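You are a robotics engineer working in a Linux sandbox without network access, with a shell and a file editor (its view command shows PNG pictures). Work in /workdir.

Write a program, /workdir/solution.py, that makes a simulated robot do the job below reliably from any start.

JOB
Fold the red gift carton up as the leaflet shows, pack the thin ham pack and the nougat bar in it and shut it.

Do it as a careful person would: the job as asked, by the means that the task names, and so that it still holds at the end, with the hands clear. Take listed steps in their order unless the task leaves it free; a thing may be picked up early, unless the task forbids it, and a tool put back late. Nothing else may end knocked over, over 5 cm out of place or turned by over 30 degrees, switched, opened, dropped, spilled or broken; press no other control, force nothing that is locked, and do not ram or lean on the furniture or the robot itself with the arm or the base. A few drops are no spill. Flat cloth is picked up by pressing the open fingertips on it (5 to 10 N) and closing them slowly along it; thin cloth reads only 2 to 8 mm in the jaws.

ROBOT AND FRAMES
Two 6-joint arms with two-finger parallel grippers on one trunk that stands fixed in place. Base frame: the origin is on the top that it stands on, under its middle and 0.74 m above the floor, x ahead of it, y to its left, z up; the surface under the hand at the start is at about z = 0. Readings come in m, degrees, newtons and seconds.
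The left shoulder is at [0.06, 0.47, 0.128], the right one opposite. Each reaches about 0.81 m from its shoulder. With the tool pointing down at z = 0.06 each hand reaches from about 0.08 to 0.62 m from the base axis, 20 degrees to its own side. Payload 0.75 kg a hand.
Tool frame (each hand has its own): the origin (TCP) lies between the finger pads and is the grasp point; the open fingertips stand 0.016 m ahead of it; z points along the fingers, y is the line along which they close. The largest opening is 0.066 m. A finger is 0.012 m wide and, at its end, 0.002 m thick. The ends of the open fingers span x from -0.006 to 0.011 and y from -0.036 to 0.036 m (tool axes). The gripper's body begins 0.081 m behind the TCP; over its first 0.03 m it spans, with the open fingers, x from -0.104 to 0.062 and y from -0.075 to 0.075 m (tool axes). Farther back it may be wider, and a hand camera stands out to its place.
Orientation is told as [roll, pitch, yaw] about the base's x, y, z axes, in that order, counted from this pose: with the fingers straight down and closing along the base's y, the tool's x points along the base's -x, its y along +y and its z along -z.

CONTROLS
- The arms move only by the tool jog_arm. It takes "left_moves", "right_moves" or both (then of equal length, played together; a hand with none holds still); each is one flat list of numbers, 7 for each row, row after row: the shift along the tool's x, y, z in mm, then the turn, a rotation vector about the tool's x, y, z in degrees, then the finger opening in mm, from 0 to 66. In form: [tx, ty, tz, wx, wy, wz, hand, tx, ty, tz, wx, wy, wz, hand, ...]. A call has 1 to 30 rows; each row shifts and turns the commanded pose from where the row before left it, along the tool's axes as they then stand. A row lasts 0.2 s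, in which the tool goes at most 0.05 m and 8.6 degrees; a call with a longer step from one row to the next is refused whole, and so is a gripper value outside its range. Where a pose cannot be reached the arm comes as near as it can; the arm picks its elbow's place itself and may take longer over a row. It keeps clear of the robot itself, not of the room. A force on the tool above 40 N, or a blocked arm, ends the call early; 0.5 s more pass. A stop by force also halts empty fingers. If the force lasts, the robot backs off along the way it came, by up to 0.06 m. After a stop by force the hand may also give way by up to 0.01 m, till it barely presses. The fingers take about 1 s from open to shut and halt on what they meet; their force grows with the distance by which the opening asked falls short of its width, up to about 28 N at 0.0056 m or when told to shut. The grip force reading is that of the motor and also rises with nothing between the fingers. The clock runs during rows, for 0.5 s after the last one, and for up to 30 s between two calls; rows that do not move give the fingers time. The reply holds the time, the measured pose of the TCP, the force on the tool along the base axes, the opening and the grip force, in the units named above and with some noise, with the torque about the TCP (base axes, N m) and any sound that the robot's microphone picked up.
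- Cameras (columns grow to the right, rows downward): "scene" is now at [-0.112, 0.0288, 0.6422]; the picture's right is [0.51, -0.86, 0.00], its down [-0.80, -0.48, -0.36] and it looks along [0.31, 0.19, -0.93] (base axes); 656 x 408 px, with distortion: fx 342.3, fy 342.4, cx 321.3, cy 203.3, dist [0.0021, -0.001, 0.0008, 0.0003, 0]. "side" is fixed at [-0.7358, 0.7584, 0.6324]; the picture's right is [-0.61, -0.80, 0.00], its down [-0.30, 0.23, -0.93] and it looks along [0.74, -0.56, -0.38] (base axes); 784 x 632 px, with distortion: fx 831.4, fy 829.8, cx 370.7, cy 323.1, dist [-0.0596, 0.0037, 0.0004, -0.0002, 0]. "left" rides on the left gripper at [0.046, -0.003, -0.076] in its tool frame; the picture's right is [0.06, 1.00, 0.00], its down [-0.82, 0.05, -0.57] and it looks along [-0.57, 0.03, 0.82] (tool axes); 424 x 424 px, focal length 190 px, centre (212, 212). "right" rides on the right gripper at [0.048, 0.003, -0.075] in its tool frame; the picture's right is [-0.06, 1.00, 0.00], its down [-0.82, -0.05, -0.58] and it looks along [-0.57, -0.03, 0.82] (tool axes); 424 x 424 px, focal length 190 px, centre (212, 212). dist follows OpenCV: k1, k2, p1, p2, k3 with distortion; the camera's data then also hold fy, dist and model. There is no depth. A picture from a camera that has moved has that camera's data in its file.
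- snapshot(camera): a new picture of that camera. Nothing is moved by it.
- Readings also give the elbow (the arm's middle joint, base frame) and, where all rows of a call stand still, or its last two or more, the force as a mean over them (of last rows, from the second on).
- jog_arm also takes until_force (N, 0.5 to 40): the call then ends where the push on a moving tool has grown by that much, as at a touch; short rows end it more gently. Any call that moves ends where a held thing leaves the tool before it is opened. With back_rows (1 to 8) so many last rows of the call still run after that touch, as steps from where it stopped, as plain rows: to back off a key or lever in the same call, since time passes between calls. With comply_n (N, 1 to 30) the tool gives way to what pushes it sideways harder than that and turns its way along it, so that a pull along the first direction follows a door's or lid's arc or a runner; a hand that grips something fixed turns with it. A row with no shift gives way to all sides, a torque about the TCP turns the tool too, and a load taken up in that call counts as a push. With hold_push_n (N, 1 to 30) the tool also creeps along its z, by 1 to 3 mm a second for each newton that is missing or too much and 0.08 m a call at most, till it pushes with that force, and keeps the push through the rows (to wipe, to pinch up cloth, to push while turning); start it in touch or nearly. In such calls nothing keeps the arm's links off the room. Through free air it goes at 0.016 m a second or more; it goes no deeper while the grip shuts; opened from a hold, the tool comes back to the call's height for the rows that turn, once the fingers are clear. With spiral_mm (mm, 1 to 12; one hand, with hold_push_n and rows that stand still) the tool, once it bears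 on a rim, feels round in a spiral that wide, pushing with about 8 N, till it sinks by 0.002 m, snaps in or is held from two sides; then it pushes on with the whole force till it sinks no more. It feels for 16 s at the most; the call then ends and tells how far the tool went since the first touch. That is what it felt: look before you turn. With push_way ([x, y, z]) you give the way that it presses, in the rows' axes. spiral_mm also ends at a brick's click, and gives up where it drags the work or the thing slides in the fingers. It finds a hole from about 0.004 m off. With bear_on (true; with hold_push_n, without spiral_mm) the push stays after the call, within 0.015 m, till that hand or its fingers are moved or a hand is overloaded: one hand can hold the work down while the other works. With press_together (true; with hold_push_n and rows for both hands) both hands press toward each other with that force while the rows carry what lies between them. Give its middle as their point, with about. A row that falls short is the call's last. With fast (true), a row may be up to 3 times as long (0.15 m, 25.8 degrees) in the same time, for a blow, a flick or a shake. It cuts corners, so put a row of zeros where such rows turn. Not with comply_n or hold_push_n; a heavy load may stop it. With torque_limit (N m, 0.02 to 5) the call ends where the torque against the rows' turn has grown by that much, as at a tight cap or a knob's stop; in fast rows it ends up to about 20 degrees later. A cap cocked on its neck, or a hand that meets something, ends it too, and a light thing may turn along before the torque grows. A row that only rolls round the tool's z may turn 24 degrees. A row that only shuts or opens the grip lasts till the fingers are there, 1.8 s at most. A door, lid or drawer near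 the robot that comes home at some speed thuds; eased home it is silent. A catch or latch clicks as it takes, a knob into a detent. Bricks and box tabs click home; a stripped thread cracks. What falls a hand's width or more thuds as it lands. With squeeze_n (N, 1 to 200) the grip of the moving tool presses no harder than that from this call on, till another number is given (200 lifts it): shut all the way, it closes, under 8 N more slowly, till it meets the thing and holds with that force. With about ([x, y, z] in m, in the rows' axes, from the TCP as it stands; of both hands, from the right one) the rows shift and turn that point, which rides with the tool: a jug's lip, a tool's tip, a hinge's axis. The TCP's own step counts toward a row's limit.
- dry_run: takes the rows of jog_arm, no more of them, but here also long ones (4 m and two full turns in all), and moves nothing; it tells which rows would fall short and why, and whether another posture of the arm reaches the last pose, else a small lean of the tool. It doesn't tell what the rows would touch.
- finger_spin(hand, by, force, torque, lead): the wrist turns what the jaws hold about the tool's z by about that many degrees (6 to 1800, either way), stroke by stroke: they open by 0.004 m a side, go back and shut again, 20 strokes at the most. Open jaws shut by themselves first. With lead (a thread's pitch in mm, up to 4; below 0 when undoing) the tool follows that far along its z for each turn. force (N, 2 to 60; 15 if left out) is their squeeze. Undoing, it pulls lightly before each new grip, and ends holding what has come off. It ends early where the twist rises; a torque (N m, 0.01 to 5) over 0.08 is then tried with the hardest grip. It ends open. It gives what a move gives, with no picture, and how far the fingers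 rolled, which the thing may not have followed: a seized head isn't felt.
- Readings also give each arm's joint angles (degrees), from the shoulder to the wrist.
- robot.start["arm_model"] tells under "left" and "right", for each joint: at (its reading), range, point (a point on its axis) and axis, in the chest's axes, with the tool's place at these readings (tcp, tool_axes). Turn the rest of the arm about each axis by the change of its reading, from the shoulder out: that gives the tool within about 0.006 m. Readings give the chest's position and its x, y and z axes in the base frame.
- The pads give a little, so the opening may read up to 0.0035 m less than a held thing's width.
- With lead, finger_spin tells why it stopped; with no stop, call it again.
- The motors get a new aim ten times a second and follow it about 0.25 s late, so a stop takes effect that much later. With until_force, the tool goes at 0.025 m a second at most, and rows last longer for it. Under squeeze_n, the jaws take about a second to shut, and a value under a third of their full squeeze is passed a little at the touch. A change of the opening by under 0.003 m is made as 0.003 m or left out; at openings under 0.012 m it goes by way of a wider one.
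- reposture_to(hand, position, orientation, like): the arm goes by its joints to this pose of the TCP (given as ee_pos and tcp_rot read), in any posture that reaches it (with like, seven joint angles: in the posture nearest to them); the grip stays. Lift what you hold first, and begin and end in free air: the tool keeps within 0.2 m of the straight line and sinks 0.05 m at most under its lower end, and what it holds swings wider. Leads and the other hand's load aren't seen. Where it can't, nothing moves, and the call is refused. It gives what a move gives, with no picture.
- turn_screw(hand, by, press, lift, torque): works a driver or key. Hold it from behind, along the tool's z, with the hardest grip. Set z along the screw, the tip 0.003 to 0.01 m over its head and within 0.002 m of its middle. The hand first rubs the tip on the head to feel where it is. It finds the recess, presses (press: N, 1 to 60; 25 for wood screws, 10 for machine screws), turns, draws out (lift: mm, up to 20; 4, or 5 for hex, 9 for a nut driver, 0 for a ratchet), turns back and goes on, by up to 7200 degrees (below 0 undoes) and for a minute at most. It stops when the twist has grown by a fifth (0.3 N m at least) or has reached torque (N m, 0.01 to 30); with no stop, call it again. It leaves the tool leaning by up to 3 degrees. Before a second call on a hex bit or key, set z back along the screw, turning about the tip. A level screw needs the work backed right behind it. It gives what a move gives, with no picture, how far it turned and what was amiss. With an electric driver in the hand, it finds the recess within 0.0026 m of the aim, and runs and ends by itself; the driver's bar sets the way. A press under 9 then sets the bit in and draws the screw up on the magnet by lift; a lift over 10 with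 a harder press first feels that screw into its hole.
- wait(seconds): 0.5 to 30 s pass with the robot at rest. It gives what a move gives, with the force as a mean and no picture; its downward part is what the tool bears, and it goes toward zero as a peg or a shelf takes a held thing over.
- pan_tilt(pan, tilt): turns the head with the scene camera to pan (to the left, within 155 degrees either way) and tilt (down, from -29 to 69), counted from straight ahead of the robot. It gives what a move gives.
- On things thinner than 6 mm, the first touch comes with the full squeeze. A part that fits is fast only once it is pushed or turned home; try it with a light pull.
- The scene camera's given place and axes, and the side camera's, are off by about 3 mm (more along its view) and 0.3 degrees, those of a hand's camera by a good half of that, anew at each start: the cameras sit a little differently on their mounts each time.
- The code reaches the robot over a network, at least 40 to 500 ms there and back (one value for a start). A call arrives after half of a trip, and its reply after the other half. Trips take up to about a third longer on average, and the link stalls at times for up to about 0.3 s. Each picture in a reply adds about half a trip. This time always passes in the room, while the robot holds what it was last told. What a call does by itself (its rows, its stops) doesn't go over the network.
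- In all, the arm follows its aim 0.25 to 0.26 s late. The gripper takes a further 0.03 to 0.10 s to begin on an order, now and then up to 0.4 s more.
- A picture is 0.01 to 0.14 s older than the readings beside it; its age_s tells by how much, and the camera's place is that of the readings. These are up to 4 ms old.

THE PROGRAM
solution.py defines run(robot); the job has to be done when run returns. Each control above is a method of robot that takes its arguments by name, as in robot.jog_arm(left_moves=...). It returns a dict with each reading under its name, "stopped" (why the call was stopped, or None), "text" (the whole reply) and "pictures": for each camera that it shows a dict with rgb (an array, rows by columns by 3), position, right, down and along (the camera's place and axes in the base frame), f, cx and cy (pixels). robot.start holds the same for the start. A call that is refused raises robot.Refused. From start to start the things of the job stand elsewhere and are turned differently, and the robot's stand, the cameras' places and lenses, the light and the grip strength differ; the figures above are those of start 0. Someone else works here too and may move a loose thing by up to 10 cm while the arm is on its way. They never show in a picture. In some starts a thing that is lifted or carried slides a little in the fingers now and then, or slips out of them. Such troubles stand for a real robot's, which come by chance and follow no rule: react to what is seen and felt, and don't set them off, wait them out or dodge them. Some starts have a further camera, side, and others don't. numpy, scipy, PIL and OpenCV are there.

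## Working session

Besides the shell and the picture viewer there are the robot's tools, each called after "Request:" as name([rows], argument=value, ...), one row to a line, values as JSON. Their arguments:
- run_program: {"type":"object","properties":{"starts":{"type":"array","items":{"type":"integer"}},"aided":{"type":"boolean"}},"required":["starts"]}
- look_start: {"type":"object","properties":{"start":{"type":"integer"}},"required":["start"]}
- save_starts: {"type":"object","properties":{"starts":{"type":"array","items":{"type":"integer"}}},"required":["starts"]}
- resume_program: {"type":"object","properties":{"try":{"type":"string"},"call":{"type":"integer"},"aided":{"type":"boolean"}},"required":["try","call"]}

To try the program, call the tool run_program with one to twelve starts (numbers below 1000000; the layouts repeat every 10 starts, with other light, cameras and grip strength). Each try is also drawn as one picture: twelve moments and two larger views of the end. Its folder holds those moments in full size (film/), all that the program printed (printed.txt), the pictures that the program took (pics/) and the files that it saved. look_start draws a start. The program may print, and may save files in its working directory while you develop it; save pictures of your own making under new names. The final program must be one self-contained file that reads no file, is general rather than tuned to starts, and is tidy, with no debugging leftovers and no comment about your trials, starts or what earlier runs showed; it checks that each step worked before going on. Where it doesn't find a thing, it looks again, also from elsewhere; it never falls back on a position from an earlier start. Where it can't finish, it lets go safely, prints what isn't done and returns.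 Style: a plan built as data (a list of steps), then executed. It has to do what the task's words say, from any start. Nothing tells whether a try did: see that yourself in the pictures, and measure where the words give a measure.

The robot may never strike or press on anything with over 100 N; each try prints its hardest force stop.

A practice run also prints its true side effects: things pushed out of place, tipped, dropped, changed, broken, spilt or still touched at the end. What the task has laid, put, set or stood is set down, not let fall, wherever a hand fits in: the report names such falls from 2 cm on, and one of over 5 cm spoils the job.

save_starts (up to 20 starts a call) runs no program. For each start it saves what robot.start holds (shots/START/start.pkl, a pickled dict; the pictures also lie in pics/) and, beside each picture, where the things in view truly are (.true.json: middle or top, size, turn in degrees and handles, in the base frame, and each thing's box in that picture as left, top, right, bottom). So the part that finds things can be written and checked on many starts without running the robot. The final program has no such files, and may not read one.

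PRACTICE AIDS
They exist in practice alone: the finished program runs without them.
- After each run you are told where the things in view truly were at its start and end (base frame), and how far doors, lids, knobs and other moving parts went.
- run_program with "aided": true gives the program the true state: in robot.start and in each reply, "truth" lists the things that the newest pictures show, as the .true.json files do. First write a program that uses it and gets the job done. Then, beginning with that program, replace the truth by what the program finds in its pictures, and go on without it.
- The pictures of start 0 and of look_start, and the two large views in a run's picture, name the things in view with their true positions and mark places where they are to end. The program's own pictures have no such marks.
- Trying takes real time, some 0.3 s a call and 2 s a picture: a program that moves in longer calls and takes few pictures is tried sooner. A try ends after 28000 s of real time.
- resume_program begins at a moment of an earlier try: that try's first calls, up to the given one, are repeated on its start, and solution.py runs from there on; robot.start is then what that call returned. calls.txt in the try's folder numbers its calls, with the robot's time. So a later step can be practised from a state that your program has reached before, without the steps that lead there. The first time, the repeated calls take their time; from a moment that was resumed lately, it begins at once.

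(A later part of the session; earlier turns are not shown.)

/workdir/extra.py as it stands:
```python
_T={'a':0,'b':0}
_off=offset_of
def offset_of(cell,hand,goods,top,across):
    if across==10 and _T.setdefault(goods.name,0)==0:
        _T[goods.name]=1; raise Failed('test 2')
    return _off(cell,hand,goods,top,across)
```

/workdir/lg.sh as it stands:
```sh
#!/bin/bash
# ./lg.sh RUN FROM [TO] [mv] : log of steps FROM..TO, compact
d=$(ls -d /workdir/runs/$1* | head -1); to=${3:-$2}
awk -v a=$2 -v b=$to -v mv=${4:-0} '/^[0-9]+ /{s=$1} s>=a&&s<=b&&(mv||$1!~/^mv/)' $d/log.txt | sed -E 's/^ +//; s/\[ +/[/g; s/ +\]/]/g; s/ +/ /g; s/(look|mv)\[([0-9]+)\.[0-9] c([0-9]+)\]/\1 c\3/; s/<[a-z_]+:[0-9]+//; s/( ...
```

Request:
resume_program(try="079_start121", call=420, aided=true)

```text
start 121: the program ran to its end; ended at 1428 s after 135 calls; force stops 0; side effects: none; picture: runs/084_start121/film.png
truly, at the start (base frame, m): red gift carton middle [0.255, 0.159, 0.002], turned -147.0 degrees; thin ham pack middle [0.17, 0.354, 0.009], turned -167.0 degrees; red gift carton inside top [0.257, 0.156, 0.003], turned -147.0 degrees; nougat bar middle [0.089, -0.177, 0.008], turned 37.0 degrees; barrel lid middle [0.31, -0.405, 0.014], turned -90.0 degrees; sealing ring middle [0.31, -0.49, 0.005], turned -90.0 degrees; nozzle holder middle [0.312, -0.572, 0.016], turned -80.0 degrees; round nozzle middle [0.215, -0.437, 0.029], turned -90.0 degrees; star nozzle middle [0.215, -0.502, 0.029], turned -90.0 degrees; nozzle block middle [0.215, -0.532, 0.027], turned -90.0 degrees; flat nozzle middle [0.215, -0.567, 0.029], turned -90.0 degrees; red gift carton left front ear middle [0.301, 0.271, 0.002], turned to -0.0 degrees (shut 90.0, open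 0.0); red gift carton left inner wall middle [0.398, 0.253, 0.002], turned to -0.0 degrees (shut 90.0, open 0.0); red gift carton left wall top middle [0.374, 0.237, 0.002], turned to -0.0 degrees (shut 90.0, open 0.0); red gift carton left outer wall middle [0.349, 0.221, 0.002], turned to -0.0 degrees (shut 90.0, open 0.0); red gift carton front wall middle [0.216, 0.217, 0.002], turned to 0.0 degrees (shut 90.0, open 0.0)
truly, at the end (base frame, m): red gift carton middle [0.294, -0.016, 0.002], turned -84.0 degrees; thin ham pack middle [0.3, -0.019, 0.012], turned 96.0 degrees; nougat bar middle [0.293, -0.014, 0.028], turned 96.0 degrees; barrel lid middle [0.31, -0.405, 0.014], turned -90.0 degrees; round nozzle middle [0.215, -0.437, 0.029], turned -90.0 degrees; sealing ring middle [0.31, -0.49, 0.005], turned -90.0 degrees; star nozzle middle [0.215, -0.502, 0.029], turned -90.0 degrees; red gift carton right wall top middle [0.303, -0.098, 0.054], turned to 92.8 degrees (shut 90.0, open 0.0); nozzle block middle [0.215, -0.532, 0.027], turned -90.0 degrees; red gift carton right outer wall middle [0.303, -0.101, 0.028], turned to 89.5 degrees (shut 90.0, open 0.0); nozzle holder middle [0.312, -0.572, 0.016], turned -80.0 degrees; flat nozzle middle [0.215, -0.567, 0.029], turned -90.0 degrees; red gift carton right inner wall middle [0.302, -0.094, 0.029], turned to 86.4 degrees (shut 90.0, open 0.0); red gift carton right lid wing middle [0.303, -0.088, 0.034], turned to 94.4 degrees (shut 90.0, open 0.0); red gift carton left wall top middle [0.285, 0.066, 0.054], turned to 93.7 degrees (shut 90.0, open 0.0); red gift carton left outer wall middle [0.285, 0.07, 0.028], turned to 89.5 degrees (shut 90.0, open 0.0)
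truly, parts that move: red gift carton left front ear turns from 90 (shut) to 0 (open) degrees: -0 at the start, -0 to 90.3 on the way, 89.3 at the end; red gift carton left inner wall turns from 90 (shut) to 0 (open) degrees: -0 at the start, -0 to 97.7 on the way, 85.5 at the end; red gift carton left wall top turns from 90 (shut) to 0 (open) degrees: -0 at the start, -0 to 94.3 on the way, 93.7 at the end; red gift carton left outer wall turns from 90 (shut) to 0 (open) degrees: -0 at the start, -0 to 90.6 on the way, 89.5 at the end; red gift carton front wall turns from 90 (shut) to 0 (open) degrees: 0 at the start, 0 to 90 on the way, 89 at the end; red gift carton right lid wing turns from 90 (shut) to 0 (open) degrees: 94.6 at the start, 94.4 to 94.6 on the way, 94.4 at the end; red gift carton right wall top turns from 90 (shut) to 0 (open) degrees: 93.1 at the start, 92.8 to 93.1 on the way, 92.8 at the end; red gift carton left lid wing turns from 90 (shut) to 0 (open) degrees: 92 at the start, 91.9 to 92 on the way, 91.9 at the end
```

```bash
cd /workdir && W=170 ./lg.sh 084_start121 21 23 1 | sed 's/|H.*F[0-9]*//' | grep -v "release\|rest:\|park\|find\[" | tail -70 | cut -c1-170
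```

```text
21 pack the ham [1133.2 c388 cpu0]
look c393 pack:1503<<lambda>:1752 err[1.4 6.3 -0.4] n183/0.82 ~B:88 ~lid:-39 
c395 pack:1506<<lambda>:1752 l to[-0 -3 85] e[1.8 1.9 -0.6] F[6 -2 -0] w46.0 F=90 B=89 lid=-40 tuck=51 Lo=90 Lt=82 Li=98
c397 leave:1489 l to[150 -90 110] e[-0.7 -0.2 -0.9] F[-3 2 0] w46.0 Rfe=89
c402 touch_down:1041 l to[223 59 18] e[-1.3 -0.7 1.1] F[0 1 10] w0.8 Rbe=89
c403 drag:1050 l to[192 57 19] e[-0.1 0.5 0.8] F[2 -4 2] w0.8 
c404 drag:1050 l to[161 54 20] e[-0.4 0.6 0.3] F[1 -4 2] w0.8 
c405 lift_off:1054 l to[160 55 50] e[-0.4 -0.4 -1.1] F[1 -0 -2] w0.8 
c412 pick:962 l to[163 57 100] e[-0.6 -0.8 -1.6] F[-0 4 -0] w66.1 
c414 grasp_for:938 l to[162 56 100] e[0.6 -1 -1.2] F[-1 4 -1] w66.1 Lfe=89
c416 pick:965 l to[162 56 28] e[-1.2 -0.1 -1.5] F[1 0 2] w66.1 
c418 pick:970 l to[162 56 8] e[-1.7 0.7 -1.5] F[-0 0 0] w66.1 
c419 pick:971 l to[162 56 8] e[-2.3 1.8 -4.1] F[0 1 3] w37.6 
c420 pick:973 l to[162 56 40] e[-0.5 -0.8 -1.3] F[1 1 -3] w37.6 
look c421 pack:1512<<lambda>:1752 err[2.2 7.3 0] n154/0.99 ~B:88 ~lid:-39 
c422 pack:1513<<lambda>:1752 l to[-0 -3 85] e[1.7 0.7 -3.5] F[6 -3 -2] w37.6 
Attempt 1 to pack the ham failed: test 2.
c423 back_off:1610 l to[2 -2 12] e[1.3 -0.5 -2.9] F[0 1 1] w37.6 moved[-0.3 -4 1]
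c424 back_off:1614 l to[2 -2 12] e[1.8 -0.4 -3.1] F[4 -2 2] w41.8 
c425 back_off:1616 l to[3 -7 79] e[-0.4 -0.8 -1.8] F[-1 1 -3] w42.9 
c429 back_off:1614 r to[326 -14 190] e[-0.7 1.7 2.9] F[1 -0 -0] w65.7 
look c436 pack:1503<<lambda>:1752 err[1.2 5.9 -0.4] n183/0.85 ~B:88 ~lid:-39 
c438 pack:1506<<lambda>:1752 l to[0 -3 85] e[1.4 2.4 -1.4] F[6 -3 -1] w46.0 
c441 leave:1489 l to[150 -90 110] e[0 0.9 0.5] F[-3 1 -0] w46.0 
22 pack the nougat [1260.2 c443 cpu4]
look c448 pack:1503 err[1.3 5.9 -0.5] n186/0.84 ~B:88 ~lid:-39 
c451 pick:962 r to[67 -179 100] e[0.2 -0 0.5] F[0 1 2] w65.7 
c453 grasp_for:938 r to[67 -181 100] e[0.2 0 -0.6] F[-0 2 -0] w65.7 
c455 pick:965 r to[67 -181 28] e[1.5 -0.4 0] F[0 0 2] w65.7 
c457 pick:970 r to[67 -181 8] e[1.7 -0.6 0.1] F[1 -0 1] w65.7 
c458 pick:971 r to[67 -181 8] e[1.5 -2.2 -1.9] F[-0 -2 1] w33.1 
c459 pick:973 r to[67 -181 40] e[1.2 -0.4 -0.9] F[-1 -1 -3] w33.1 
look c460 pack:1512 err[1.1 5.8 -0.5] n187/0.86 ~B:88 ~lid:-39 
c461 pack:1513 r to[0 -3 85] e[1.7 0.7 -2.2] F[5 -4 -2] w33.1 
Attempt 1 to pack the nougat failed: test 2.
c462 back_off:1614 l to[350 31 190] e[-2.2 1 1.9] F[1 1 -0] w55.9 
!! 1299.1 jog_arm back_off:1610 stopped in row 15 (right hand): the force on the tool changed by as much as was asked
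c468 back_off:1614 r to[0 -0 18] e[0.8 0 0.6] F[2 -1 0] w42.9 
c469 back_off:1616 r to[1 -5 88] e[-0.1 0 -1.6] F[-0 1 -2] w42.9 
look c477 pack:1503 err[1.4 5.7 -0.3] n185/0.86 ~B:88 ~lid:-39 
c478 pack:1506 r to[0 -3 85] e[0.8 0.3 -1.4] F[5 -3 -0] w46.0 
c481 leave:1489 r to[150 -90 110] e[-0.4 -0.6 -0.3] F[-3 1 1] w46.0 
23 shut the lid [1336.4 c483 cpu7]
c486 hold:1161 l to[135 -30 95] e[0.1 -0.6 0.3] F[3 -2 2] w23.9 
look c488 hold:1163 err[1.4 5.8 -0.3] n191/0.88 ~B:89 ~lid:-39 
c489 hold:1169 l to[82 -15 51] e[-0.5 -1.2 0.7] F[3 -1 3] w12.5 moved[1.9 -1.2 1]
c490 hold:1173 l to[81 -15 51] e[-1.1 -1.1 -1.5] F[6 -2 21] w14.4 Lt=94 Li=85
look c491 hold:1176 err[2.3 6.3 -1.1] n201/0.93 ~B:89 ~lid:-38 
c492 shut_lid:1553 r to[10 112 102] e[-0.3 -0.5 -1.8] F[3 -5 -1] w0.0 
c493 shut_lid:1554 r to[10 -2 95] e[-0.3 0.9 -0.7] F[2 -3 1] w0.0 B=91 lid=48 
c494 shut_lid:1557 r to[10 -18 113] e[1.9 2.9 -1] F[-2 5 1] w63.1 lid=47 
c495 shut_lid:1558 r to[10 -10 92] e[-1.6 -6.8 -3.1] F[-3 -0 3] w31.5 lid=51 tuck=114 
c496 shut_lid:1560 r to[10 -21 69] e[-1.3 -2.2 -2] F[0 -2 5] w30.8 lid=69 tuck=117 
c497 shut_lid:1561 r to[10 -37 81] e[0.2 4.8 0.2] F[3 0 3] w48.3 tuck=105 
c501 shut_lid:1563 r to[10 -40 63] e[2.3 2.1 -3] F[1 0 9] w48.3 lid=92 tuck=88
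c503 shut_lid:1566 r to[150 -30 130] e[0.7 0.3 -1.4] F[-3 3 -1] w47.9 
look c509 check_fold:1183 err[0.1 5.3 0.4] n360/0.82 ~B:91 ~lid:92 
look c512 check_fold:1183 err[0 5.2 0.4] n373/0.84 ~B:91 ~lid:92 ~tuck:89 
c513 back_off:1614 l to[200 -41 115] e[2.3 -0.1 -2] F[-1 0 -0] w65.4 
c514 back_off:1616 l to[248 -41 162] e[0.4 0.2 -0.9] F[-1 -0 -2] w65.4 
c517 back_off:1614 r to[200 -44 115] e[1.2 -0.7 -0.9] F[-0 2 -0] w63.8 
c518 back_off:1616 r to[247 -45 163] e[-0.2 0.4 -0.9] F[-0 -0 -2] w63.8 
DONE 1427.5 {'Lw': 92, 'Ro': 90, 'Rt': 93, 'Ri': 86, 'Rw': 95, 'F': 90, 'B': 91, 'lid': 92, 'tuck': 88, 'Lo': 90, 'Lt': 94, 'Li': 85, 'Rfe': 89, 'Rbe': 89, 'Lfe': 89, 'Lb
```

```bash
cd /workdir && rm -f extra.py && cat mk.sh && ./mk.sh src/*.py && awk 'length>120' solution.py | wc -l && wc -l solution.py && grep -n "truth\|open(\|pickle\|start [0-9]\|trial\|debug" solution.py; cp -r src keep/src_085
```

```text
#!/bin/bash
cat "$@" > solution.py
0
1652 solution.py
634:        trial, found = changed(steps), []
636:            picture = corrected(picture, trial)
637:            points = np.concatenate(faces(trial, picture, RIMS))[chosen, 0]
```

```bash
cd /workdir && cat src/b_vision.py
```

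```text
# ---------------------------------------------------------------- pictures

TABLE_COLOUR, SHADED_CARD = (100, 76, 56), (60, 22, 22)
TABLE_RATIO, CARD_RATIO = 1.32, 2.4         # of red to green
CARD_REDNESS, GREY_REDNESS = 0.27, 0.065
BURNT = 247


def contrast(first, second):
    return (first - second) / (first + second + 10)


def tones(rgb):
    """Brightness, redness and yellowness, weighted so that each tells about as much."""
    red, green, blue = np.moveaxis(rgb, -1, 0)
    return np.dstack([0.3 * green, 200 * contrast(red, green), 180 * contrast(green, blue)])


class Picture:
    """A picture, balanced on the table's colour, with the place of its camera."""

    def __init__(self, data, gains=(1, 1, 1)):
        self.position = 1000 * np.array(data["position"])
        self.axes = Rotation.from_matrix(np.column_stack([data[k] for k in ("right", "down", "along")])).as_matrix()
        self.focal = np.array([data["f"], data.get("fy", data["f"])])
        self.centre = np.array([data["cx"], data["cy"]])
        self.distortion = data.get("dist", np.zeros(5))
        self.raw = cv2.GaussianBlur(data["rgb"].astype(np.float32), (0, 0), 0.7)
        rgb = self.raw * np.float32(gains)
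        red, green, blue = np.moveaxis(rgb, -1, 0)
        burnt, redness = self.raw[..., 0] > BURNT, contrast(red, green)
        wood = (redness > 0.07) & (redness < 0.22) & (green > 50) & ~burnt
        if wood.mean() > 0.02:
            red *= TABLE_RATIO / np.median(red[wood] / green[wood])
        # Where red is burnt out, card still differs from the table in being less yellow.
        cardlike = np.clip((blue / (green + 1) - 0.77) / 0.05, 0, 1) * (self.raw[..., 1] < 215)
        red[burnt] = np.maximum(red, green * (TABLE_RATIO + cardlike * (CARD_RATIO - TABLE_RATIO)))[burnt]
        redness = contrast(red, green)
        self.excess = red - TABLE_RATIO * green
        self.tones = tones(rgb)
        self.card = (redness > CARD_REDNESS).astype(np.float32)
        self.wood = ((redness > GREY_REDNESS) | burnt) * (1 - self.card)
        self.clear = np.maximum(self.wood, (green > 140) * (1 - self.card))

    def moved(self, shift, twist, pivot):
        """The same picture with its camera turned about a point and shifted."""
        picture, rotation = copy(self), turn(*twist)
        picture.position = pivot + rotation @ (self.position - pivot) + shift
        picture.axes = rotation @ self.axes
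        return picture

    def project(self, points):
        seen = (points - self.position) @ self.axes
        x, y = np.moveaxis(np.clip(seen[..., :2] / np.maximum(seen[..., 2:], 5), -8, 8), -1, 0)
        k1, k2, p1, p2, k3 = self.distortion
        r = np.minimum(x * x + y * y, 3)
        gain = 1 + r * (k1 + r * (k2 + r * k3))
        return self.centre + self.focal * np.stack([x * gain + 2 * p1 * x * y + p2 * (r + 2 * x * x),
                                                    y * gain + 2 * p2 * x * y + p1 * (r + 2 * y * y)], -1)

    def from_above(self, layer, middle, yaw, half, step):
        """A layer of the picture as it lies on a level plane round `middle`."""
        grid = np.meshgrid(np.arange(-half[0], half[0] + 0.01, step), np.arange(-half[1], half[1] + 0.01, step), [0.0])
        pixels = self.project(np.stack(grid, -1)[:, :, 0] @ turn(z=yaw).T + middle)
        return sample(layer, pixels)


def sample(layer, pixels):
    return cv2.remap(layer, pixels.astype(np.float32), None, cv2.INTER_LINEAR)


def colour_gains(data):
    """The gains for red, green and blue that give the table its usual colour in a camera's pictures."""
    picture = Picture(data)
    colours = picture.from_above(picture.raw, (325, 0, 0), 0, (135, 600), 6).reshape(-1, 3)
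    colours = colours[colours[:, 1] > 10]
    if len(colours) > 100:
        colours = colours[(colours[:, 0] > 0.6 * np.percentile(colours[:, 0], 75)) & (colours[:, 0] < BURNT)]
    if len(colours) < 100:
        return np.ones(3)
    ratios = colours[:, 0] / colours[:, 1]
    colour = np.median(colours[np.abs(ratios / np.percentile(ratios, 25) - 1.04) < 0.1], 0)
    balance = np.clip(np.divide(TABLE_COLOUR, colour) * colour[1] / TABLE_COLOUR[1], 0.7, 1.4)
    return balance * np.clip(colour[1], 70, 115) / colour[1]


def overlap(image, template):
    return cv2.matchTemplate(image, template, cv2.TM_CCORR)


def likeness(image, template):
    """Correlation with the template, marked down where the pattern is much fainter."""
    strength = cv2.matchTemplate(image, template, cv2.TM_CCOEFF) / np.sum((template - template.mean((0, 1))) ** 2)
    return cv2.matchTemplate(image, template, cv2.TM_CCOEFF_NORMED) * np.clip(strength / 0.6, 0, 1)


def search(picture, layer, template, step, middle, reach, yaws, match):
    """Score and place (x, y, yaw) of the best match of a template seen from above.

    `reach` is one figure, or one for along the template and one for across it.
    """
    reach = step * np.ceil(np.divide(reach, step))
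    half = reach + step * (np.array(template.shape[1::-1]) - 1) / 2
    best = (-np.inf, None)
    for yaw in yaws:
        _, score, _, peak = cv2.minMaxLoc(match(picture.from_above(layer, middle, yaw, half, step), template))
        if score > best[0]:
            spot = middle[:2] + turn(z=yaw)[:2, :2] @ (step * np.array(peak) - reach)
            best = score, np.array([*spot, wrap(yaw)])
    return best


# ---------------------------------------------------------------- the carton

CARD = 3.0
MIDDLE = np.array([0.0, 45.0, 0.0])     # of the flat blank


def lay_out_panels():
    """Each panel's parent, a point and the axis of its hinge, and its outline on the flat blank."""
    def whole(half):
        return half + [(-x, y) for x, y in reversed(half)]

    panels = {
        "floor": (None, (0, 43.5), (-1, 0), whole([(85.6, -43.5), (85.6, 43.5)])),
        "front": ("floor", (0, -43.5), (-1, 0),
                  whole([(3, -86), (8.5, -90), (11, -96.4), (82.3, -96.4), (82.3, -43.5)])),
        "back": (None, (0, 43.5), (1, 0), whole([(82.3, 43.5), (82.3, 96.5)])),
        "lid": ("back", (0, 96.5), (1, 0), whole([(74.3, 96.5), (74.3, 180.3)])),
        "tuck": ("lid", (0, 180.3), (1, 0),
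                 whole([(69.8, 180.3), (69.8, 206), (68.2, 213), (64.5, 219.5), (57, 225.5), (45, 228)])),
    }
    ear = [(82.3, 47), (118, 47), (122.2, 52), (122.2, 78.5), (97, 93.8), (82.3, 95)]
    wing = [(74.3, 99), (82.8, 101), (90.8, 104.5), (98.5, 110.5), (108.5, 120.8), (118.5, 135.5),
            (118.3, 158.8), (74.3, 174.5)]
    for hand, side in SIDE.items():
        for name, parent, outline in (
                ("front ear", "front", [(x, -y) for x, y in ear]), ("back ear", "back", ear), ("wing", "lid", wing),
                ("outer wall", "floor", [(85.6, -45), (138.7, -45), (138.7, 45), (85.6, 45)]),
                ("wall top", f"{hand} outer wall", [(138.7, -41), (145.5, -41), (145.5, 41), (138.7, 41)]),
                ("inner wall", f"{hand} wall top", [(145.5, -41), (196.8, -37.8), (196.8, 37.8), (145.5, 41)])):
            panels[f"{hand} {name}"] = (parent, (side * outline[0][0], 0), (0, -side),
                                        [(side * x, y) for x, y in outline])
    return panels


PANELS = lay_out_panels()
PLACE = ("x", "y", "yaw")
SPREADS = {"x": 6, "y": 6, "yaw": 3, "front": 2, "back": 4, "lid": 8, "tuck": 8, "left wing": 5, "right wing": 5}
FAIR_FIT, GOOD_FIT = 0.6, 0.75
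CAMERA = ("shift x", "shift y", "shift z", "twist x", "twist y", "twist z")


def flat_blank(place):
    """A shape: the carton's place, the angle at each panel's hinge, and a correction of the camera."""
    return {**dict.fromkeys((*PANELS, *CAMERA), 0.0), **dict(zip(PLACE, place))}


def place_of(shape):
    return np.array([shape[key] for key in PLACE])


def rim(outline):
    """Points along an outline, each with a second one a millimetre farther out."""
    corners = np.array(outline, float)
    edges = np.roll(corners, -1, 0) - corners
    sense = np.sign(np.sum(corners[:, 0] * edges[:, 1] - corners[:, 1] * edges[:, 0]))
    points = []
    for corner, edge in zip(corners, edges):
        length = np.linalg.norm(edge)
        count, along = int(length / 5) + 1, edge / length
        for share in (np.arange(count) + 0.5) / count:
            points.append(corner + share * edge + [[0, 0], [sense * along[1], -sense * along[0]], along])
    return np.array(points)


RIMS = {name: rim(panel[3]) for name, panel in PANELS.items()}


def faces(shape, picture, outlines):
    """Where the given points of each panel lie, on the face that looks toward the camera."""
    poses, found = {None: (turn(z=shape["yaw"]), np.array([shape["x"], shape["y"], 0.0]))}, []
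    for name, (parent, point, axis, _) in PANELS.items():
        rotation, origin = poses[parent]
        hinge, pivot = turn(axis[0] * shape[name], axis[1] * shape[name]), np.array([*point, CARD / 2])
        rotation, origin = poses[name] = rotation @ hinge, origin + rotation @ (pivot - hinge @ pivot)
        upper = rotation[:, 2] @ (picture.position - origin) > CARD / 2
        found.append(outlines[name] @ rotation[:, :2].T + origin + rotation[:, 2] * CARD * upper)
    return found


def silhouette(shape, picture, scale=1):
    mask = np.zeros(np.multiply(picture.card.shape, scale), np.uint8)
    for face in faces(shape, picture, {name: np.array(panel[3]) for name, panel in PANELS.items()}):
        cv2.fillPoly(mask, [np.round(8 * scale * picture.project(face)).astype(np.int32)], 1, shift=3)
    return mask


def agreement(shape, picture):
    """Card less bare table within the shape's silhouette, in square millimetres."""
    pixel = np.linalg.norm(picture.position - [shape["x"], shape["y"], 0]) / picture.focal[0]
    return pixel ** 2 * np.sum(silhouette(shape, picture) * (picture.card - picture.clear))


def corrected(picture, shape):
    change = np.array([shape[key] for key in CAMERA])
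    return picture.moved(change[:3], change[3:], picture.position)


def find_edges(shape, picture, reach):
    """For the rim points on the silhouette: index, normal, and the nearest edge of red card.

    Also gives how many of them aren't hidden by a hand.
    """
    picture = corrected(picture, shape)
    points = np.concatenate(faces(shape, picture, RIMS))
    at, outward, along = np.moveaxis(picture.project(points), 1, 0)
    normal = (along - at) @ [[0, -1], [1, 0]]
    normal /= np.linalg.norm(normal, axis=1, keepdims=True) + 1e-9
    normal *= np.sign(np.sum(normal * (outward - at), 1, keepdims=True))
    scale = 4
    inside = sample(silhouette(shape, picture, scale).astype(np.float32),
                    scale * (at[:, None] + normal[:, None] * np.array([-3, -1.5, 0.6, 2, 4])[:, None]))
    chosen = np.flatnonzero((inside[:, :2].min(1) > 0.5) & (inside[:, 2:].max(1) < 0.5))
    if len(chosen) == 0:
        return chosen, normal[chosen], at[chosen], 0
    at, normal = at[chosen], normal[chosen]
    steps = np.arange(-reach, reach + 0.1, 0.5)

    def profile(layer, shift):
        return sample(layer, at[:, None] + normal[:, None] * (steps[:, None] + shift))

    fall = profile(picture.excess, -1) - profile(picture.excess, 1)
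    likely = fall * (profile(picture.card, -2) > 0.5) * (profile(picture.clear, 3) + profile(picture.clear, 4) > 1)
    likely[:, 1:-1] *= fall[:, 1:-1] >= np.maximum(fall[:, :-2], fall[:, 2:])
    peak = np.argmax((likely * np.exp(-(steps / reach / 1.5) ** 2))[:, 1:-1], 1) + 1
    rows = np.arange(len(peak))
    before, top, after = (fall[rows, peak + i] for i in (-1, 0, 1))
    good = likely[rows, peak] > 6
    offset = steps[peak] + 0.25 * (before - after) / np.minimum(before - 2 * top + after, -1e-6)
    known = picture.card + picture.clear
    in_view = np.minimum(profile(known, -2), profile(known, 4))[:, len(steps) // 2] > 0.9
    return chosen[good], normal[good], (at + normal * offset[:, None])[good], np.sum(in_view | good)


def fit(shape, pictures, spreads, reaches=(7, 4, 2.5, 2)):
    """Fit the figures named in `spreads` to the carton's outline.

    Gives the new shape, the number of rim points that lie on an edge, and their share
    of those in view.
    """
    def changed(steps):
        return {**shape, **{key: shape[key] + step * spreads[key] for key, step in zip(spreads, steps)}}

    def misses(steps):
        trial, found = changed(steps), []
        for picture, (chosen, normal, edge, _) in zip(pictures, edges):
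            picture = corrected(picture, trial)
            points = np.concatenate(faces(trial, picture, RIMS))[chosen, 0]
            found.append(np.sum((picture.project(points) - edge) * normal, 1))
        return np.concatenate(found)

    steps = np.zeros(len(spreads))
    for reach in reaches:
        edges = [find_edges(changed(steps), picture, reach) for picture in pictures]
        for _ in range(3):
            miss = misses(steps)
            slopes = np.array([(misses(steps + 0.01 * unit) - miss) / 0.01 for unit in np.eye(len(steps))])
            weighted = slopes / (1 + (4 * miss / reach) ** 2)
            steps -= np.linalg.solve(weighted @ slopes.T + np.eye(len(steps)), weighted @ miss + steps)
    on_edge = np.sum(np.abs(misses(steps)) < 1)
    return changed(steps), on_edge, on_edge / max(1, sum(edge[3] for edge in edges))


def fit_carton(shape, pictures, loose):
    """How well the carton fits near `shape`, and its shape; each hinge in `loose` may be at any of its angles."""
    for hinge, angles in loose.items():
        angle = max(angles, key=lambda angle: sum(agreement({**shape, hinge: angle}, p) for p in pictures)
                    - 2 * abs(angle - shape[hinge]))
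        shape = {**shape, hinge: angle}
    shape, points, share = fit(shape, pictures, {**SPREADS, **dict.fromkeys(loose, 8)})
    return share * (points > 45), shape


def find_carton(shape, picture, reach, turning, step=5.0):
    """The shape shifted by up to `reach` and turned by up to `turning` to where it fits best."""
    middle, best = np.array([shape["x"], shape["y"], CARD]), (-np.inf, None)
    for yaw in shape["yaw"] + np.arange(-turning, turning + 1, 5):
        mask = silhouette({**shape, "yaw": yaw}, picture).astype(np.float32)
        template = picture.from_above(mask, middle, 0, (280, 280), step)
        score, spot = search(picture, picture.card - picture.clear, template, step, middle, reach, [0], overlap)
        if score > best[0]:
            best = score, {**shape, "x": spot[0], "y": spot[1], "yaw": wrap(yaw)}
    return best[1]


# ---------------------------------------------------------------- the goods

@dataclass(frozen=True)
class Goods:
    """A thing to pack: its size, and its top as coloured patches (x from, x to, y from, y to)."""
    name: str
    size: tuple
    patches: tuple

    def template(self, step, ground):
        half = step * np.round((np.array(self.size[:2]) / 2 + 8) / step)
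        x, y = np.meshgrid(np.arange(-half[0], half[0] + 0.01, step / 4), np.arange(-half[1], half[1] + 0.01, step / 4))
        image = np.full((*x.shape, 3), ground, np.float32)
        for (x0, x1, y0, y1), colour in self.patches:
            image[(x > x0) & (x < x1) & (y > y0) & (y < y1)] = colour
        return tones(cv2.GaussianBlur(image, (0, 0), 3)[::4, ::4])

    def find(self, picture, middle, reach, yaws, step, ground=TABLE_COLOUR):
        """Score and place of the best likeness round `middle`, a point at the height of its top."""
        return search(picture, picture.tones, self.template(step, ground), step, np.array(middle, float), reach, yaws,
                      likeness)


HAM = Goods("ham pack", (110, 38, 17), (((-55, 55, -18, 18), (135, 55, 55)), ((-53, 53, 12, 18), (195, 175, 150)),
                                        ((-24, 12, -14, 12), (55, 50, 45))))
NOUGAT = Goods("nougat bar", (115, 34, 16), (((-57, 57, -17, 17), (205, 195, 170)),
                                             ((-57, -27, -17, 17), (55, 100, 55)),
                                             ((-18, 51, -9, 11), (175, 145, 125))))
```

Request:
run_program(starts=[140,141,142,143,144,145,146,147,148,149,150,151], aided=false)

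```text
start 140: the program ran to its end; ended at 242 s after 120 calls; force stops 0; side effects: none; picture: runs/085_start140/film.png
truly, at the start (base frame, m): red gift carton middle [0.316, 0.006, 0.002], turned -80.0 degrees; thin ham pack middle [0.217, 0.285, 0.009], turned -9.0 degrees; red gift carton inside top [0.32, 0.006, 0.003], turned -80.0 degrees; nougat bar middle [0.104, -0.055, 0.008], turned 67.0 degrees; red gift carton right outer wall middle [0.336, -0.105, 0.002], turned to -0.0 degrees (shut 90.0, open 0.0); red gift carton right back ear middle [0.401, -0.081, 0.002], turned to 0.0 degrees (shut 90.0, open 0.0); red gift carton right wall top middle [0.341, -0.134, 0.002], turned to -0.0 degrees (shut 90.0, open 0.0); red gift carton back wall middle [0.385, 0.018, 0.002], turned to -0.0 degrees (shut 90.0, open 0.0); red gift carton right front ear middle [0.267, -0.106, 0.002], turned to -0.0 degrees (shut 90.0, open 0.0); gift box leaflet middle [0.626, 0.24, 0.133], turned -75.0 degrees; red gift carton right inner wall middle [0.346, -0.163, 0.002], turned to -0.0 degrees (shut 90.0, open 0.0); red gift carton front wall middle [0.247, -0.007, 0.002], turned to 0.0 degrees (shut 90.0, open 0.0); red gift carton right lid wing middle [0.469, -0.061, 0.002], turned to 0.0 degrees (shut 90.0, open 0.0); red gift carton lid middle [0.452, 0.03, 0.002], turned to -0.0 degrees (shut 90.0, open 0.0); red gift carton left lid wing middle [0.435, 0.122, 0.002], turned to 0.0 degrees (shut 90.0, open 0.0); red gift carton left inner wall middle [0.285, 0.174, 0.002], turned to -0.0 degrees (shut 90.0, open 0.0)
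truly, at the end (base frame, m): red gift carton middle [0.316, 0.006, 0.002], turned -80.0 degrees; thin ham pack middle [0.217, 0.285, 0.009], turned -9.0 degrees; red gift carton inside top [0.32, 0.006, 0.003], turned -80.0 degrees; nougat bar middle [0.05, -0.087, 0.008], turned 67.0 degrees; barrel lid middle [0.31, -0.455, 0.014], turned -90.0 degrees; round nozzle middle [0.215, -0.487, 0.029], turned -90.0 degrees; red gift carton left inner wall middle [0.285, 0.174, 0.002], turned to -0.0 degrees (shut 90.0, open 0.0); red gift carton right inner wall middle [0.346, -0.163, 0.002], turned to -0.0 degrees (shut 90.0, open 0.0); sealing ring middle [0.31, -0.54, 0.005], turned -90.0 degrees; red gift carton left wall top middle [0.291, 0.146, 0.002], turned to -0.0 degrees (shut 90.0, open 0.0); star nozzle middle [0.215, -0.552, 0.029], turned -90.0 degrees; red gift carton right wall top middle [0.341, -0.134, 0.002], turned to -0.0 degrees (shut 90.0, open 0.0); red gift carton left outer wall middle [0.296, 0.116, 0.002], turned to -0.0 degrees (shut 90.0, open 0.0); red gift carton left back ear middle [0.365, 0.117, 0.002], turned to 0.0 degrees (shut 90.0, open 0.0); red gift carton right outer wall middle [0.336, -0.105, 0.002], turned to -0.0 degrees (shut 90.0, open 0.0); red gift carton right front ear middle [0.267, -0.106, 0.002], turned to -0.0 degrees (shut 90.0, open 0.0)
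truly, parts that move: red gift carton right outer wall turns from 90 (shut) to 0 (open) degrees: -0 at the start, -0 to -0 on the way, -0 at the end; red gift carton right back ear turns from 90 (shut) to 0 (open) degrees: 0 at the start, 0 to 0 on the way, 0 at the end; red gift carton right wall top turns from 90 (shut) to 0 (open) degrees: -0 at the start, -0 to -0 on the way, -0 at the end; red gift carton back wall turns from 90 (shut) to 0 (open) degrees: -0 at the start, -0 to -0 on the way, -0 at the end; red gift carton right front ear turns from 90 (shut) to 0 (open) degrees: -0 at the start, -0 to -0 on the way, -0 at the end; red gift carton right inner wall turns from 90 (shut) to 0 (open) degrees: -0 at the start, -0 to -0 on the way, -0 at the end; red gift carton front wall turns from 90 (shut) to 0 (open) degrees: 0 at the start, 0 to 0 on the way, 0 at the end; red gift carton right lid wing turns from 90 (shut) to 0 (open) degrees: 0 at the start, 0 to 0 on the way, 0 at the end
Attempt 1 to put the nougat bar aside failed: the nougat bar isn't where it was.
Attempt 2 to put the nougat bar aside failed: a move ended early (out of reach).
Attempt 3 to put the nougat bar aside failed: a move ended early (out of reach).
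Attempt 4 to put the nougat bar aside failed: a move ended early (out of reach).
Attempt 5 to put the nougat bar aside failed: a move ended early (out of reach).
Not done: put the nougat bar aside; put the ham pack aside; slide the blank between the arms; calibrate finely; crease the back wall's hinge; raise the front wall; raise the back wall; fold the right back ear in; fold the right front ear in; lift the right end flap; close the right end; lean the lid back; fold the left back ear in; fold the left front ear in; lift the left end flap; close the left end; fold the left wing; fold the right wing; fold the tuck flap; pack the ham; pack the nougat; shut the lid.

start 141: the program ran to its end; ended at 1281 s after 476 calls; force stops 0; side effects: none; picture: runs/085_start141/film.png
truly, at the start (base frame, m): red gift carton middle [0.255, 0.159, 0.002], turned -147.0 degrees; thin ham pack middle [0.17, 0.354, 0.009], turned -167.0 degrees; red gift carton inside top [0.257, 0.156, 0.003], turned -147.0 degrees; nougat bar middle [0.089, -0.177, 0.008], turned 37.0 degrees; barrel lid middle [0.31, -0.405, 0.014], turned -90.0 degrees; sealing ring middle [0.31, -0.49, 0.005], turned -90.0 degrees; nozzle holder middle [0.312, -0.572, 0.016], turned -80.0 degrees; round nozzle middle [0.215, -0.437, 0.029], turned -90.0 degrees; star nozzle middle [0.215, -0.502, 0.029], turned -90.0 degrees; nozzle block middle [0.215, -0.532, 0.027], turned -90.0 degrees; flat nozzle middle [0.215, -0.567, 0.029], turned -90.0 degrees; red gift carton left front ear middle [0.301, 0.271, 0.002], turned to -0.0 degrees (shut 90.0, open 0.0); red gift carton left inner wall middle [0.398, 0.253, 0.002], turned to -0.0 degrees (shut 90.0, open 0.0); red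 gift carton left wall top middle [0.374, 0.237, 0.002], turned to -0.0 degrees (shut 90.0, open 0.0); red gift carton left outer wall middle [0.349, 0.221, 0.002], turned to -0.0 degrees (shut 90.0, open 0.0); gift box leaflet middle [0.6, 0.302, 0.133], turned -77.0 degrees
truly, at the end (base frame, m): red gift carton middle [0.3, -0.017, 0.002], turned -83.0 degrees; thin ham pack middle [0.305, -0.019, 0.012], turned 96.0 degrees; red gift carton inside top [0.304, -0.016, 0.003], turned -83.0 degrees; nougat bar middle [0.303, -0.014, 0.028], turned 95.0 degrees; barrel lid middle [0.31, -0.405, 0.014], turned -90.0 degrees; round nozzle middle [0.215, -0.437, 0.029], turned -90.0 degrees; sealing ring middle [0.31, -0.49, 0.005], turned -90.0 degrees; star nozzle middle [0.215, -0.502, 0.029], turned -90.0 degrees; red gift carton right wall top middle [0.309, -0.099, 0.054], turned to 93.1 degrees (shut 90.0, open 0.0); nozzle block middle [0.215, -0.532, 0.027], turned -90.0 degrees; red gift carton right outer wall middle [0.309, -0.102, 0.028], turned to 89.5 degrees (shut 90.0, open 0.0); nozzle holder middle [0.312, -0.572, 0.016], turned -80.0 degrees; red gift carton right front ear middle [0.284, -0.102, 0.027], turned to 89.3 degrees (shut 90.0, open 0.0); flat nozzle middle [0.215, -0.567, 0.029], turned -90.0 degrees; red gift carton right inner wall middle [0.309, -0.095, 0.028], turned to 86.1 degrees (shut 90.0, open 0.0); red gift carton right back ear middle [0.333, -0.096, 0.026], turned to 89.3 degrees (shut 90.0, open 0.0)
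truly, parts that move: red gift carton left front ear turns from 90 (shut) to 0 (open) degrees: -0 at the start, -21.5 to 155.4 on the way, 89.3 at the end; red gift carton left inner wall turns from 90 (shut) to 0 (open) degrees: -0 at the start, -0 to 108 on the way, 85.2 at the end; red gift carton left wall top turns from 90 (shut) to 0 (open) degrees: -0 at the start, -0.1 to 99 on the way, 94 at the end; red gift carton left outer wall turns from 90 (shut) to 0 (open) degrees: -0 at the start, -0.2 to 90.5 on the way, 89.5 at the end; red gift carton front wall turns from 90 (shut) to 0 (open) degrees: 0 at the start, 0 to 143.9 on the way, 89 at the end; red gift carton left back ear turns from 90 (shut) to 0 (open) degrees: 0 at the start, -4.2 to 157.5 on the way, 89.3 at the end; red gift carton back wall turns from 90 (shut) to 0 (open) degrees: -0 at the start, -0 to 91.5 on the way, 91.4 at the end; red gift carton right front ear turns from 90 (shut) to 0 (open) degrees: -0 at the start, -21.5 to 156 on the way, 89.3 at the end
The carton is folded, packed and shut.

start 142: the program ran to its end; ended at 1203 s after 468 calls; force stops 0; side effects: none; picture: runs/085_start142/film.png
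truly, at the start (base frame, m): red gift carton middle [0.17, 0.224, 0.002], turned -43.0 degrees; thin ham pack middle [0.202, 0.451, 0.009], turned 166.0 degrees; red gift carton inside top [0.173, 0.227, 0.003], turned -43.0 degrees; nougat bar middle [0.043, -0.119, 0.008], turned -24.0 degrees; red gift carton right inner wall middle [0.295, 0.106, 0.002], turned to -0.0 degrees (shut 90.0, open 0.0); red gift carton right wall top middle [0.274, 0.126, 0.002], turned to -0.0 degrees (shut 90.0, open 0.0); red gift carton right front ear middle [0.197, 0.105, 0.002], turned to -0.0 degrees (shut 90.0, open 0.0); red gift carton right outer wall middle [0.252, 0.147, 0.002], turned to -0.0 degrees (shut 90.0, open 0.0); red gift carton right back ear middle [0.29, 0.204, 0.002], turned to 0.0 degrees (shut 90.0, open 0.0); red gift carton front wall middle [0.122, 0.173, 0.002], turned to 0.0 degrees (shut 90.0, open 0.0); red gift carton tuck flap middle [0.309, 0.372, 0.002], turned to -0.0 degrees (shut 90.0, open 0.0); red gift carton right lid wing middle [0.333, 0.26, 0.002], turned to 0.0 degrees (shut 90.0, open 0.0); red gift carton lid middle [0.265, 0.325, 0.002], turned to -0.0 degrees (shut 90.0, open 0.0); red gift carton back wall middle [0.218, 0.275, 0.002], turned to -0.0 degrees (shut 90.0, open 0.0); red gift carton left lid wing middle [0.197, 0.388, 0.002], turned to 0.0 degrees (shut 90.0, open 0.0); red gift carton left back ear middle [0.144, 0.343, 0.002], turned to 0.0 degrees (shut 90.0, open 0.0)
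truly, at the end (base frame, m): red gift carton middle [0.306, -0.014, 0.002], turned -86.0 degrees; thin ham pack middle [0.31, -0.02, 0.012], turned 94.0 degrees; nougat bar middle [0.309, -0.013, 0.028], turned -86.0 degrees; barrel lid middle [0.31, -0.405, 0.014], turned -90.0 degrees; round nozzle middle [0.215, -0.438, 0.029], turned -90.0 degrees; sealing ring middle [0.31, -0.49, 0.005], turned -90.0 degrees; star nozzle middle [0.215, -0.503, 0.029], turned -90.0 degrees; nozzle block middle [0.215, -0.533, 0.027], turned -90.0 degrees; red gift carton right wall top middle [0.312, -0.096, 0.054], turned to 93.3 degrees (shut 90.0, open 0.0); nozzle holder middle [0.312, -0.572, 0.016], turned -80.0 degrees; red gift carton right outer wall middle [0.313, -0.1, 0.028], turned to 89.5 degrees (shut 90.0, open 0.0); flat nozzle middle [0.215, -0.568, 0.029], turned -90.0 degrees; red gift carton right front ear middle [0.287, -0.098, 0.027], turned to 89.3 degrees (shut 90.0, open 0.0); red gift carton right inner wall middle [0.312, -0.093, 0.028], turned to 85.9 degrees (shut 90.0, open 0.0); red gift carton right back ear middle [0.337, -0.095, 0.026], turned to 89.3 degrees (shut 90.0, open 0.0); red gift carton right lid wing middle [0.313, -0.087, 0.034], turned to 92.7 degrees (shut 90.0, open 0.0)
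truly, parts that move: red gift carton right inner wall turns from 90 (shut) to 0 (open) degrees: -0 at the start, -0 to 109.5 on the way, 85.9 at the end; red gift carton right wall top turns from 90 (shut) to 0 (open) degrees: -0 at the start, -0.1 to 95.3 on the way, 93.3 at the end; red gift carton right front ear turns from 90 (shut) to 0 (open) degrees: -0 at the start, -22 to 155.3 on the way, 89.3 at the end; red gift carton right outer wall turns from 90 (shut) to 0 (open) degrees: -0 at the start, -0 to 90.5 on the way, 89.5 at the end; red gift carton right back ear turns from 90 (shut) to 0 (open) degrees: 0 at the start, -1.1 to 156.5 on the way, 89.3 at the end; red gift carton front wall turns from 90 (shut) to 0 (open) degrees: 0 at the start, 0 to 144.1 on the way, 89 at the end; red gift carton tuck flap turns from 90 (shut) to 0 (open) degrees: -0 at the start, -5.1 to 118.8 on the way, 88 at the end; red gift carton right lid wing turns from 90 (shut) to 0 (open) degrees: 0 at the start, 0 to 158.8 on the way, 92.7 at the end
The carton is folded, packed and shut.

start 143: the program ran to its end; ended at 1139 s after 485 calls; force stops 0; side effects: none; picture: runs/085_start143/film.png
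truly, at the start (base frame, m): red gift carton middle [0.29, 0.275, 0.002], turned -149.0 degrees; thin ham pack middle [0.205, 0.503, 0.009], turned -162.0 degrees; red gift carton inside top [0.292, 0.271, 0.003], turned -149.0 degrees; nougat bar middle [0.098, -0.103, 0.008], turned 176.0 degrees; red gift carton right lid wing middle [0.282, 0.108, 0.002], turned to 0.0 degrees (shut 90.0, open 0.0); red gift carton tuck flap middle [0.395, 0.101, 0.002], turned to -0.0 degrees (shut 90.0, open 0.0); red gift carton right back ear middle [0.239, 0.164, 0.002], turned to 0.0 degrees (shut 90.0, open 0.0); red gift carton lid middle [0.362, 0.156, 0.002], turned to -0.0 degrees (shut 90.0, open 0.0); red gift carton back wall middle [0.326, 0.215, 0.002], turned to -0.0 degrees (shut 90.0, open 0.0); red gift carton left front ear middle [0.341, 0.385, 0.002], turned to -0.0 degrees (shut 90.0, open 0.0); red gift carton left outer wall middle [0.386, 0.333, 0.002], turned to -0.0 degrees (shut 90.0, open 0.0); red gift carton right wall top middle [0.168, 0.201, 0.002], turned to -0.0 degrees (shut 90.0, open 0.0); red gift carton right inner wall middle [0.143, 0.186, 0.002], turned to -0.0 degrees (shut 90.0, open 0.0); red gift carton right outer wall middle [0.194, 0.216, 0.002], turned to -0.0 degrees (shut 90.0, open 0.0); red gift carton front wall middle [0.254, 0.334, 0.002], turned to 0.0 degrees (shut 90.0, open 0.0); red gift carton left wall top middle [0.411, 0.349, 0.002], turned to -0.0 degrees (shut 90.0, open 0.0)
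truly, at the end (base frame, m): red gift carton middle [0.306, -0.006, 0.002], turned -86.0 degrees; thin ham pack middle [0.309, -0.011, 0.012], turned 93.0 degrees; red gift carton inside top [0.31, -0.006, 0.003], turned -86.0 degrees; nougat bar middle [0.309, -0.004, 0.028], turned 94.0 degrees; barrel lid middle [0.31, -0.405, 0.014], turned -90.0 degrees; round nozzle middle [0.215, -0.438, 0.029], turned -90.0 degrees; sealing ring middle [0.31, -0.49, 0.005], turned -90.0 degrees; star nozzle middle [0.215, -0.503, 0.029], turned -90.0 degrees; nozzle block middle [0.215, -0.533, 0.027], turned -90.0 degrees; red gift carton right wall top middle [0.312, -0.088, 0.054], turned to 94.2 degrees (shut 90.0, open 0.0); nozzle holder middle [0.312, -0.572, 0.016], turned -80.0 degrees; flat nozzle middle [0.215, -0.568, 0.029], turned -90.0 degrees; red gift carton left wall top middle [0.301, 0.077, 0.054], turned to 93.8 degrees (shut 90.0, open 0.0); red gift carton right outer wall middle [0.312, -0.092, 0.028], turned to 89.5 degrees (shut 90.0, open 0.0); red gift carton right front ear middle [0.287, -0.09, 0.027], turned to 89.3 degrees (shut 90.0, open 0.0); red gift carton right back ear middle [0.336, -0.087, 0.026], turned to 89.3 degrees (shut 90.0, open 0.0)
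truly, parts that move: red gift carton right lid wing turns from 90 (shut) to 0 (open) degrees: 0 at the start, 0 to 160.3 on the way, 93.4 at the end; red gift carton tuck flap turns from 90 (shut) to 0 (open) degrees: -0 at the start, -5 to 118.4 on the way, 88 at the end; red gift carton right back ear turns from 90 (shut) to 0 (open) degrees: 0 at the start, -1.1 to 155.3 on the way, 89.3 at the end; red gift carton lid turns from 90 (shut) to 0 (open) degrees: -0 at the start, -63.3 to 91.5 on the way, 91.5 at the end; red gift carton back wall turns from 90 (shut) to 0 (open) degrees: -0 at the start, -0 to 91.5 on the way, 91.4 at the end; red gift carton left front ear turns from 90 (shut) to 0 (open) degrees: -0 at the start, -21.5 to 154.8 on the way, 89.3 at the end; red gift carton left outer wall turns from 90 (shut) to 0 (open) degrees: -0 at the start, -0.2 to 90.6 on the way, 89.5 at the end; red gift carton right wall top turns from 90 (shut) to 0 (open) degrees: -0 at the start, -0.1 to 95.3 on the way, 94.2 at the end
The carton is folded, packed and shut.

start 144: the program ran to its end; ended at 1279 s after 516 calls; force stops 0; side effects: none; picture: runs/085_start144/film.png
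truly, at the start (base frame, m): red gift carton middle [0.231, 0.181, 0.002], turned 82.0 degrees; thin ham pack middle [0.265, 0.525, 0.009], turned -87.0 degrees; red gift carton inside top [0.227, 0.181, 0.003], turned 82.0 degrees; nougat bar middle [0.285, -0.136, 0.008], turned -24.0 degrees; red gift carton left front ear middle [0.285, 0.072, 0.002], turned to -0.0 degrees (shut 90.0, open 0.0); red gift carton left inner wall middle [0.207, 0.011, 0.002], turned to -0.0 degrees (shut 90.0, open 0.0); red gift carton left wall top middle [0.211, 0.04, 0.002], turned to -0.0 degrees (shut 90.0, open 0.0); red gift carton left outer wall middle [0.215, 0.069, 0.002], turned to -0.0 degrees (shut 90.0, open 0.0); red gift carton left back ear middle [0.149, 0.09, 0.002], turned to 0.0 degrees (shut 90.0, open 0.0); red gift carton front wall middle [0.3, 0.171, 0.002], turned to 0.0 degrees (shut 90.0, open 0.0); red gift carton right inner wall middle [0.254, 0.351, 0.002], turned to -0.0 degrees (shut 90.0, open 0.0); red gift carton right wall top middle [0.25, 0.322, 0.002], turned to -0.0 degrees (shut 90.0, open 0.0); red gift carton right front ear middle [0.312, 0.271, 0.002], turned to -0.0 degrees (shut 90.0, open 0.0); red gift carton back wall middle [0.161, 0.19, 0.002], turned to -0.0 degrees (shut 90.0, open 0.0); red gift carton left lid wing middle [0.081, 0.107, 0.002], turned to 0.0 degrees (shut 90.0, open 0.0); red gift carton right outer wall middle [0.246, 0.292, 0.002], turned to -0.0 degrees (shut 90.0, open 0.0)
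truly, at the end (base frame, m): red gift carton middle [0.313, -0.018, 0.002], turned -85.0 degrees; thin ham pack middle [0.316, -0.022, 0.012], turned 95.0 degrees; red gift carton inside top [0.317, -0.017, 0.003], turned -85.0 degrees; nougat bar middle [0.317, -0.015, 0.028], turned 94.0 degrees; barrel lid middle [0.31, -0.405, 0.014], turned -90.0 degrees; round nozzle middle [0.215, -0.438, 0.029], turned -90.0 degrees; sealing ring middle [0.31, -0.49, 0.005], turned -90.0 degrees; star nozzle middle [0.215, -0.503, 0.029], turned -90.0 degrees; nozzle block middle [0.215, -0.533, 0.027], turned -90.0 degrees; red gift carton right wall top middle [0.32, -0.1, 0.054], turned to 93.7 degrees (shut 90.0, open 0.0); nozzle holder middle [0.312, -0.572, 0.016], turned -80.0 degrees; red gift carton right outer wall middle [0.321, -0.103, 0.028], turned to 89.5 degrees (shut 90.0, open 0.0); flat nozzle middle [0.215, -0.568, 0.029], turned -90.0 degrees; red gift carton right front ear middle [0.295, -0.102, 0.027], turned to 89.3 degrees (shut 90.0, open 0.0); red gift carton right inner wall middle [0.32, -0.096, 0.028], turned to 85.5 degrees (shut 90.0, open 0.0); red gift carton right lid wing middle [0.321, -0.091, 0.034], turned to 93.0 degrees (shut 90.0, open 0.0)
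truly, parts that move: red gift carton left front ear turns from 90 (shut) to 0 (open) degrees: -0 at the start, -27.1 to 158 on the way, 89.3 at the end; red gift carton left inner wall turns from 90 (shut) to 0 (open) degrees: -0 at the start, -0 to 109.1 on the way, 85.5 at the end; red gift carton left wall top turns from 90 (shut) to 0 (open) degrees: -0 at the start, -0.1 to 98.9 on the way, 93.7 at the end; red gift carton left outer wall turns from 90 (shut) to 0 (open) degrees: -0 at the start, -0.2 to 90.5 on the way, 89.5 at the end; red gift carton left back ear turns from 90 (shut) to 0 (open) degrees: 0 at the start, -4.1 to 157.3 on the way, 89.3 at the end; red gift carton front wall turns from 90 (shut) to 0 (open) degrees: 0 at the start, 0 to 145.9 on the way, 89 at the end; red gift carton right inner wall turns from 90 (shut) to 0 (open) degrees: -0 at the start, -1.3 to 110.2 on the way, 85.5 at the end; red gift carton right wall top turns from 90 (shut) to 0 (open) degrees: -0 at the start, -0.1 to 94.7 on the way, 93.7 at the end
The carton is folded, packed and shut.

start 145: the program ran to its end; ended at 1108 s after 475 calls; force stops 0; side effects: none; picture: runs/085_start145/film.png
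truly, at the start (base frame, m): red gift carton middle [0.352, 0.146, 0.002], turned -37.0 degrees; thin ham pack middle [0.128, 0.218, 0.009], turned 68.0 degrees; red gift carton inside top [0.355, 0.149, 0.003], turned -37.0 degrees; nougat bar middle [0.291, -0.198, 0.008], turned 113.0 degrees; red gift carton left lid wing middle [0.362, 0.312, 0.002], turned to 0.0 degrees (shut 90.0, open 0.0); red gift carton lid middle [0.437, 0.256, 0.002], turned to -0.0 degrees (shut 90.0, open 0.0); red gift carton left back ear middle [0.314, 0.261, 0.002], turned to 0.0 degrees (shut 90.0, open 0.0); red gift carton back wall middle [0.395, 0.201, 0.002], turned to -0.0 degrees (shut 90.0, open 0.0); red gift carton tuck flap middle [0.476, 0.307, 0.002], turned to -0.0 degrees (shut 90.0, open 0.0); red gift carton right front ear middle [0.391, 0.03, 0.002], turned to -0.0 degrees (shut 90.0, open 0.0); red gift carton left outer wall middle [0.263, 0.214, 0.002], turned to -0.0 degrees (shut 90.0, open 0.0); red gift carton front wall middle [0.31, 0.09, 0.002], turned to 0.0 degrees (shut 90.0, open 0.0); red gift carton left wall top middle [0.239, 0.232, 0.002], turned to -0.0 degrees (shut 90.0, open 0.0); red gift carton right lid wing middle [0.51, 0.199, 0.002], turned to 0.0 degrees (shut 90.0, open 0.0); red gift carton left inner wall middle [0.216, 0.25, 0.002], turned to -0.0 degrees (shut 90.0, open 0.0); red gift carton right back ear middle [0.474, 0.139, 0.002], turned to 0.0 degrees (shut 90.0, open 0.0)
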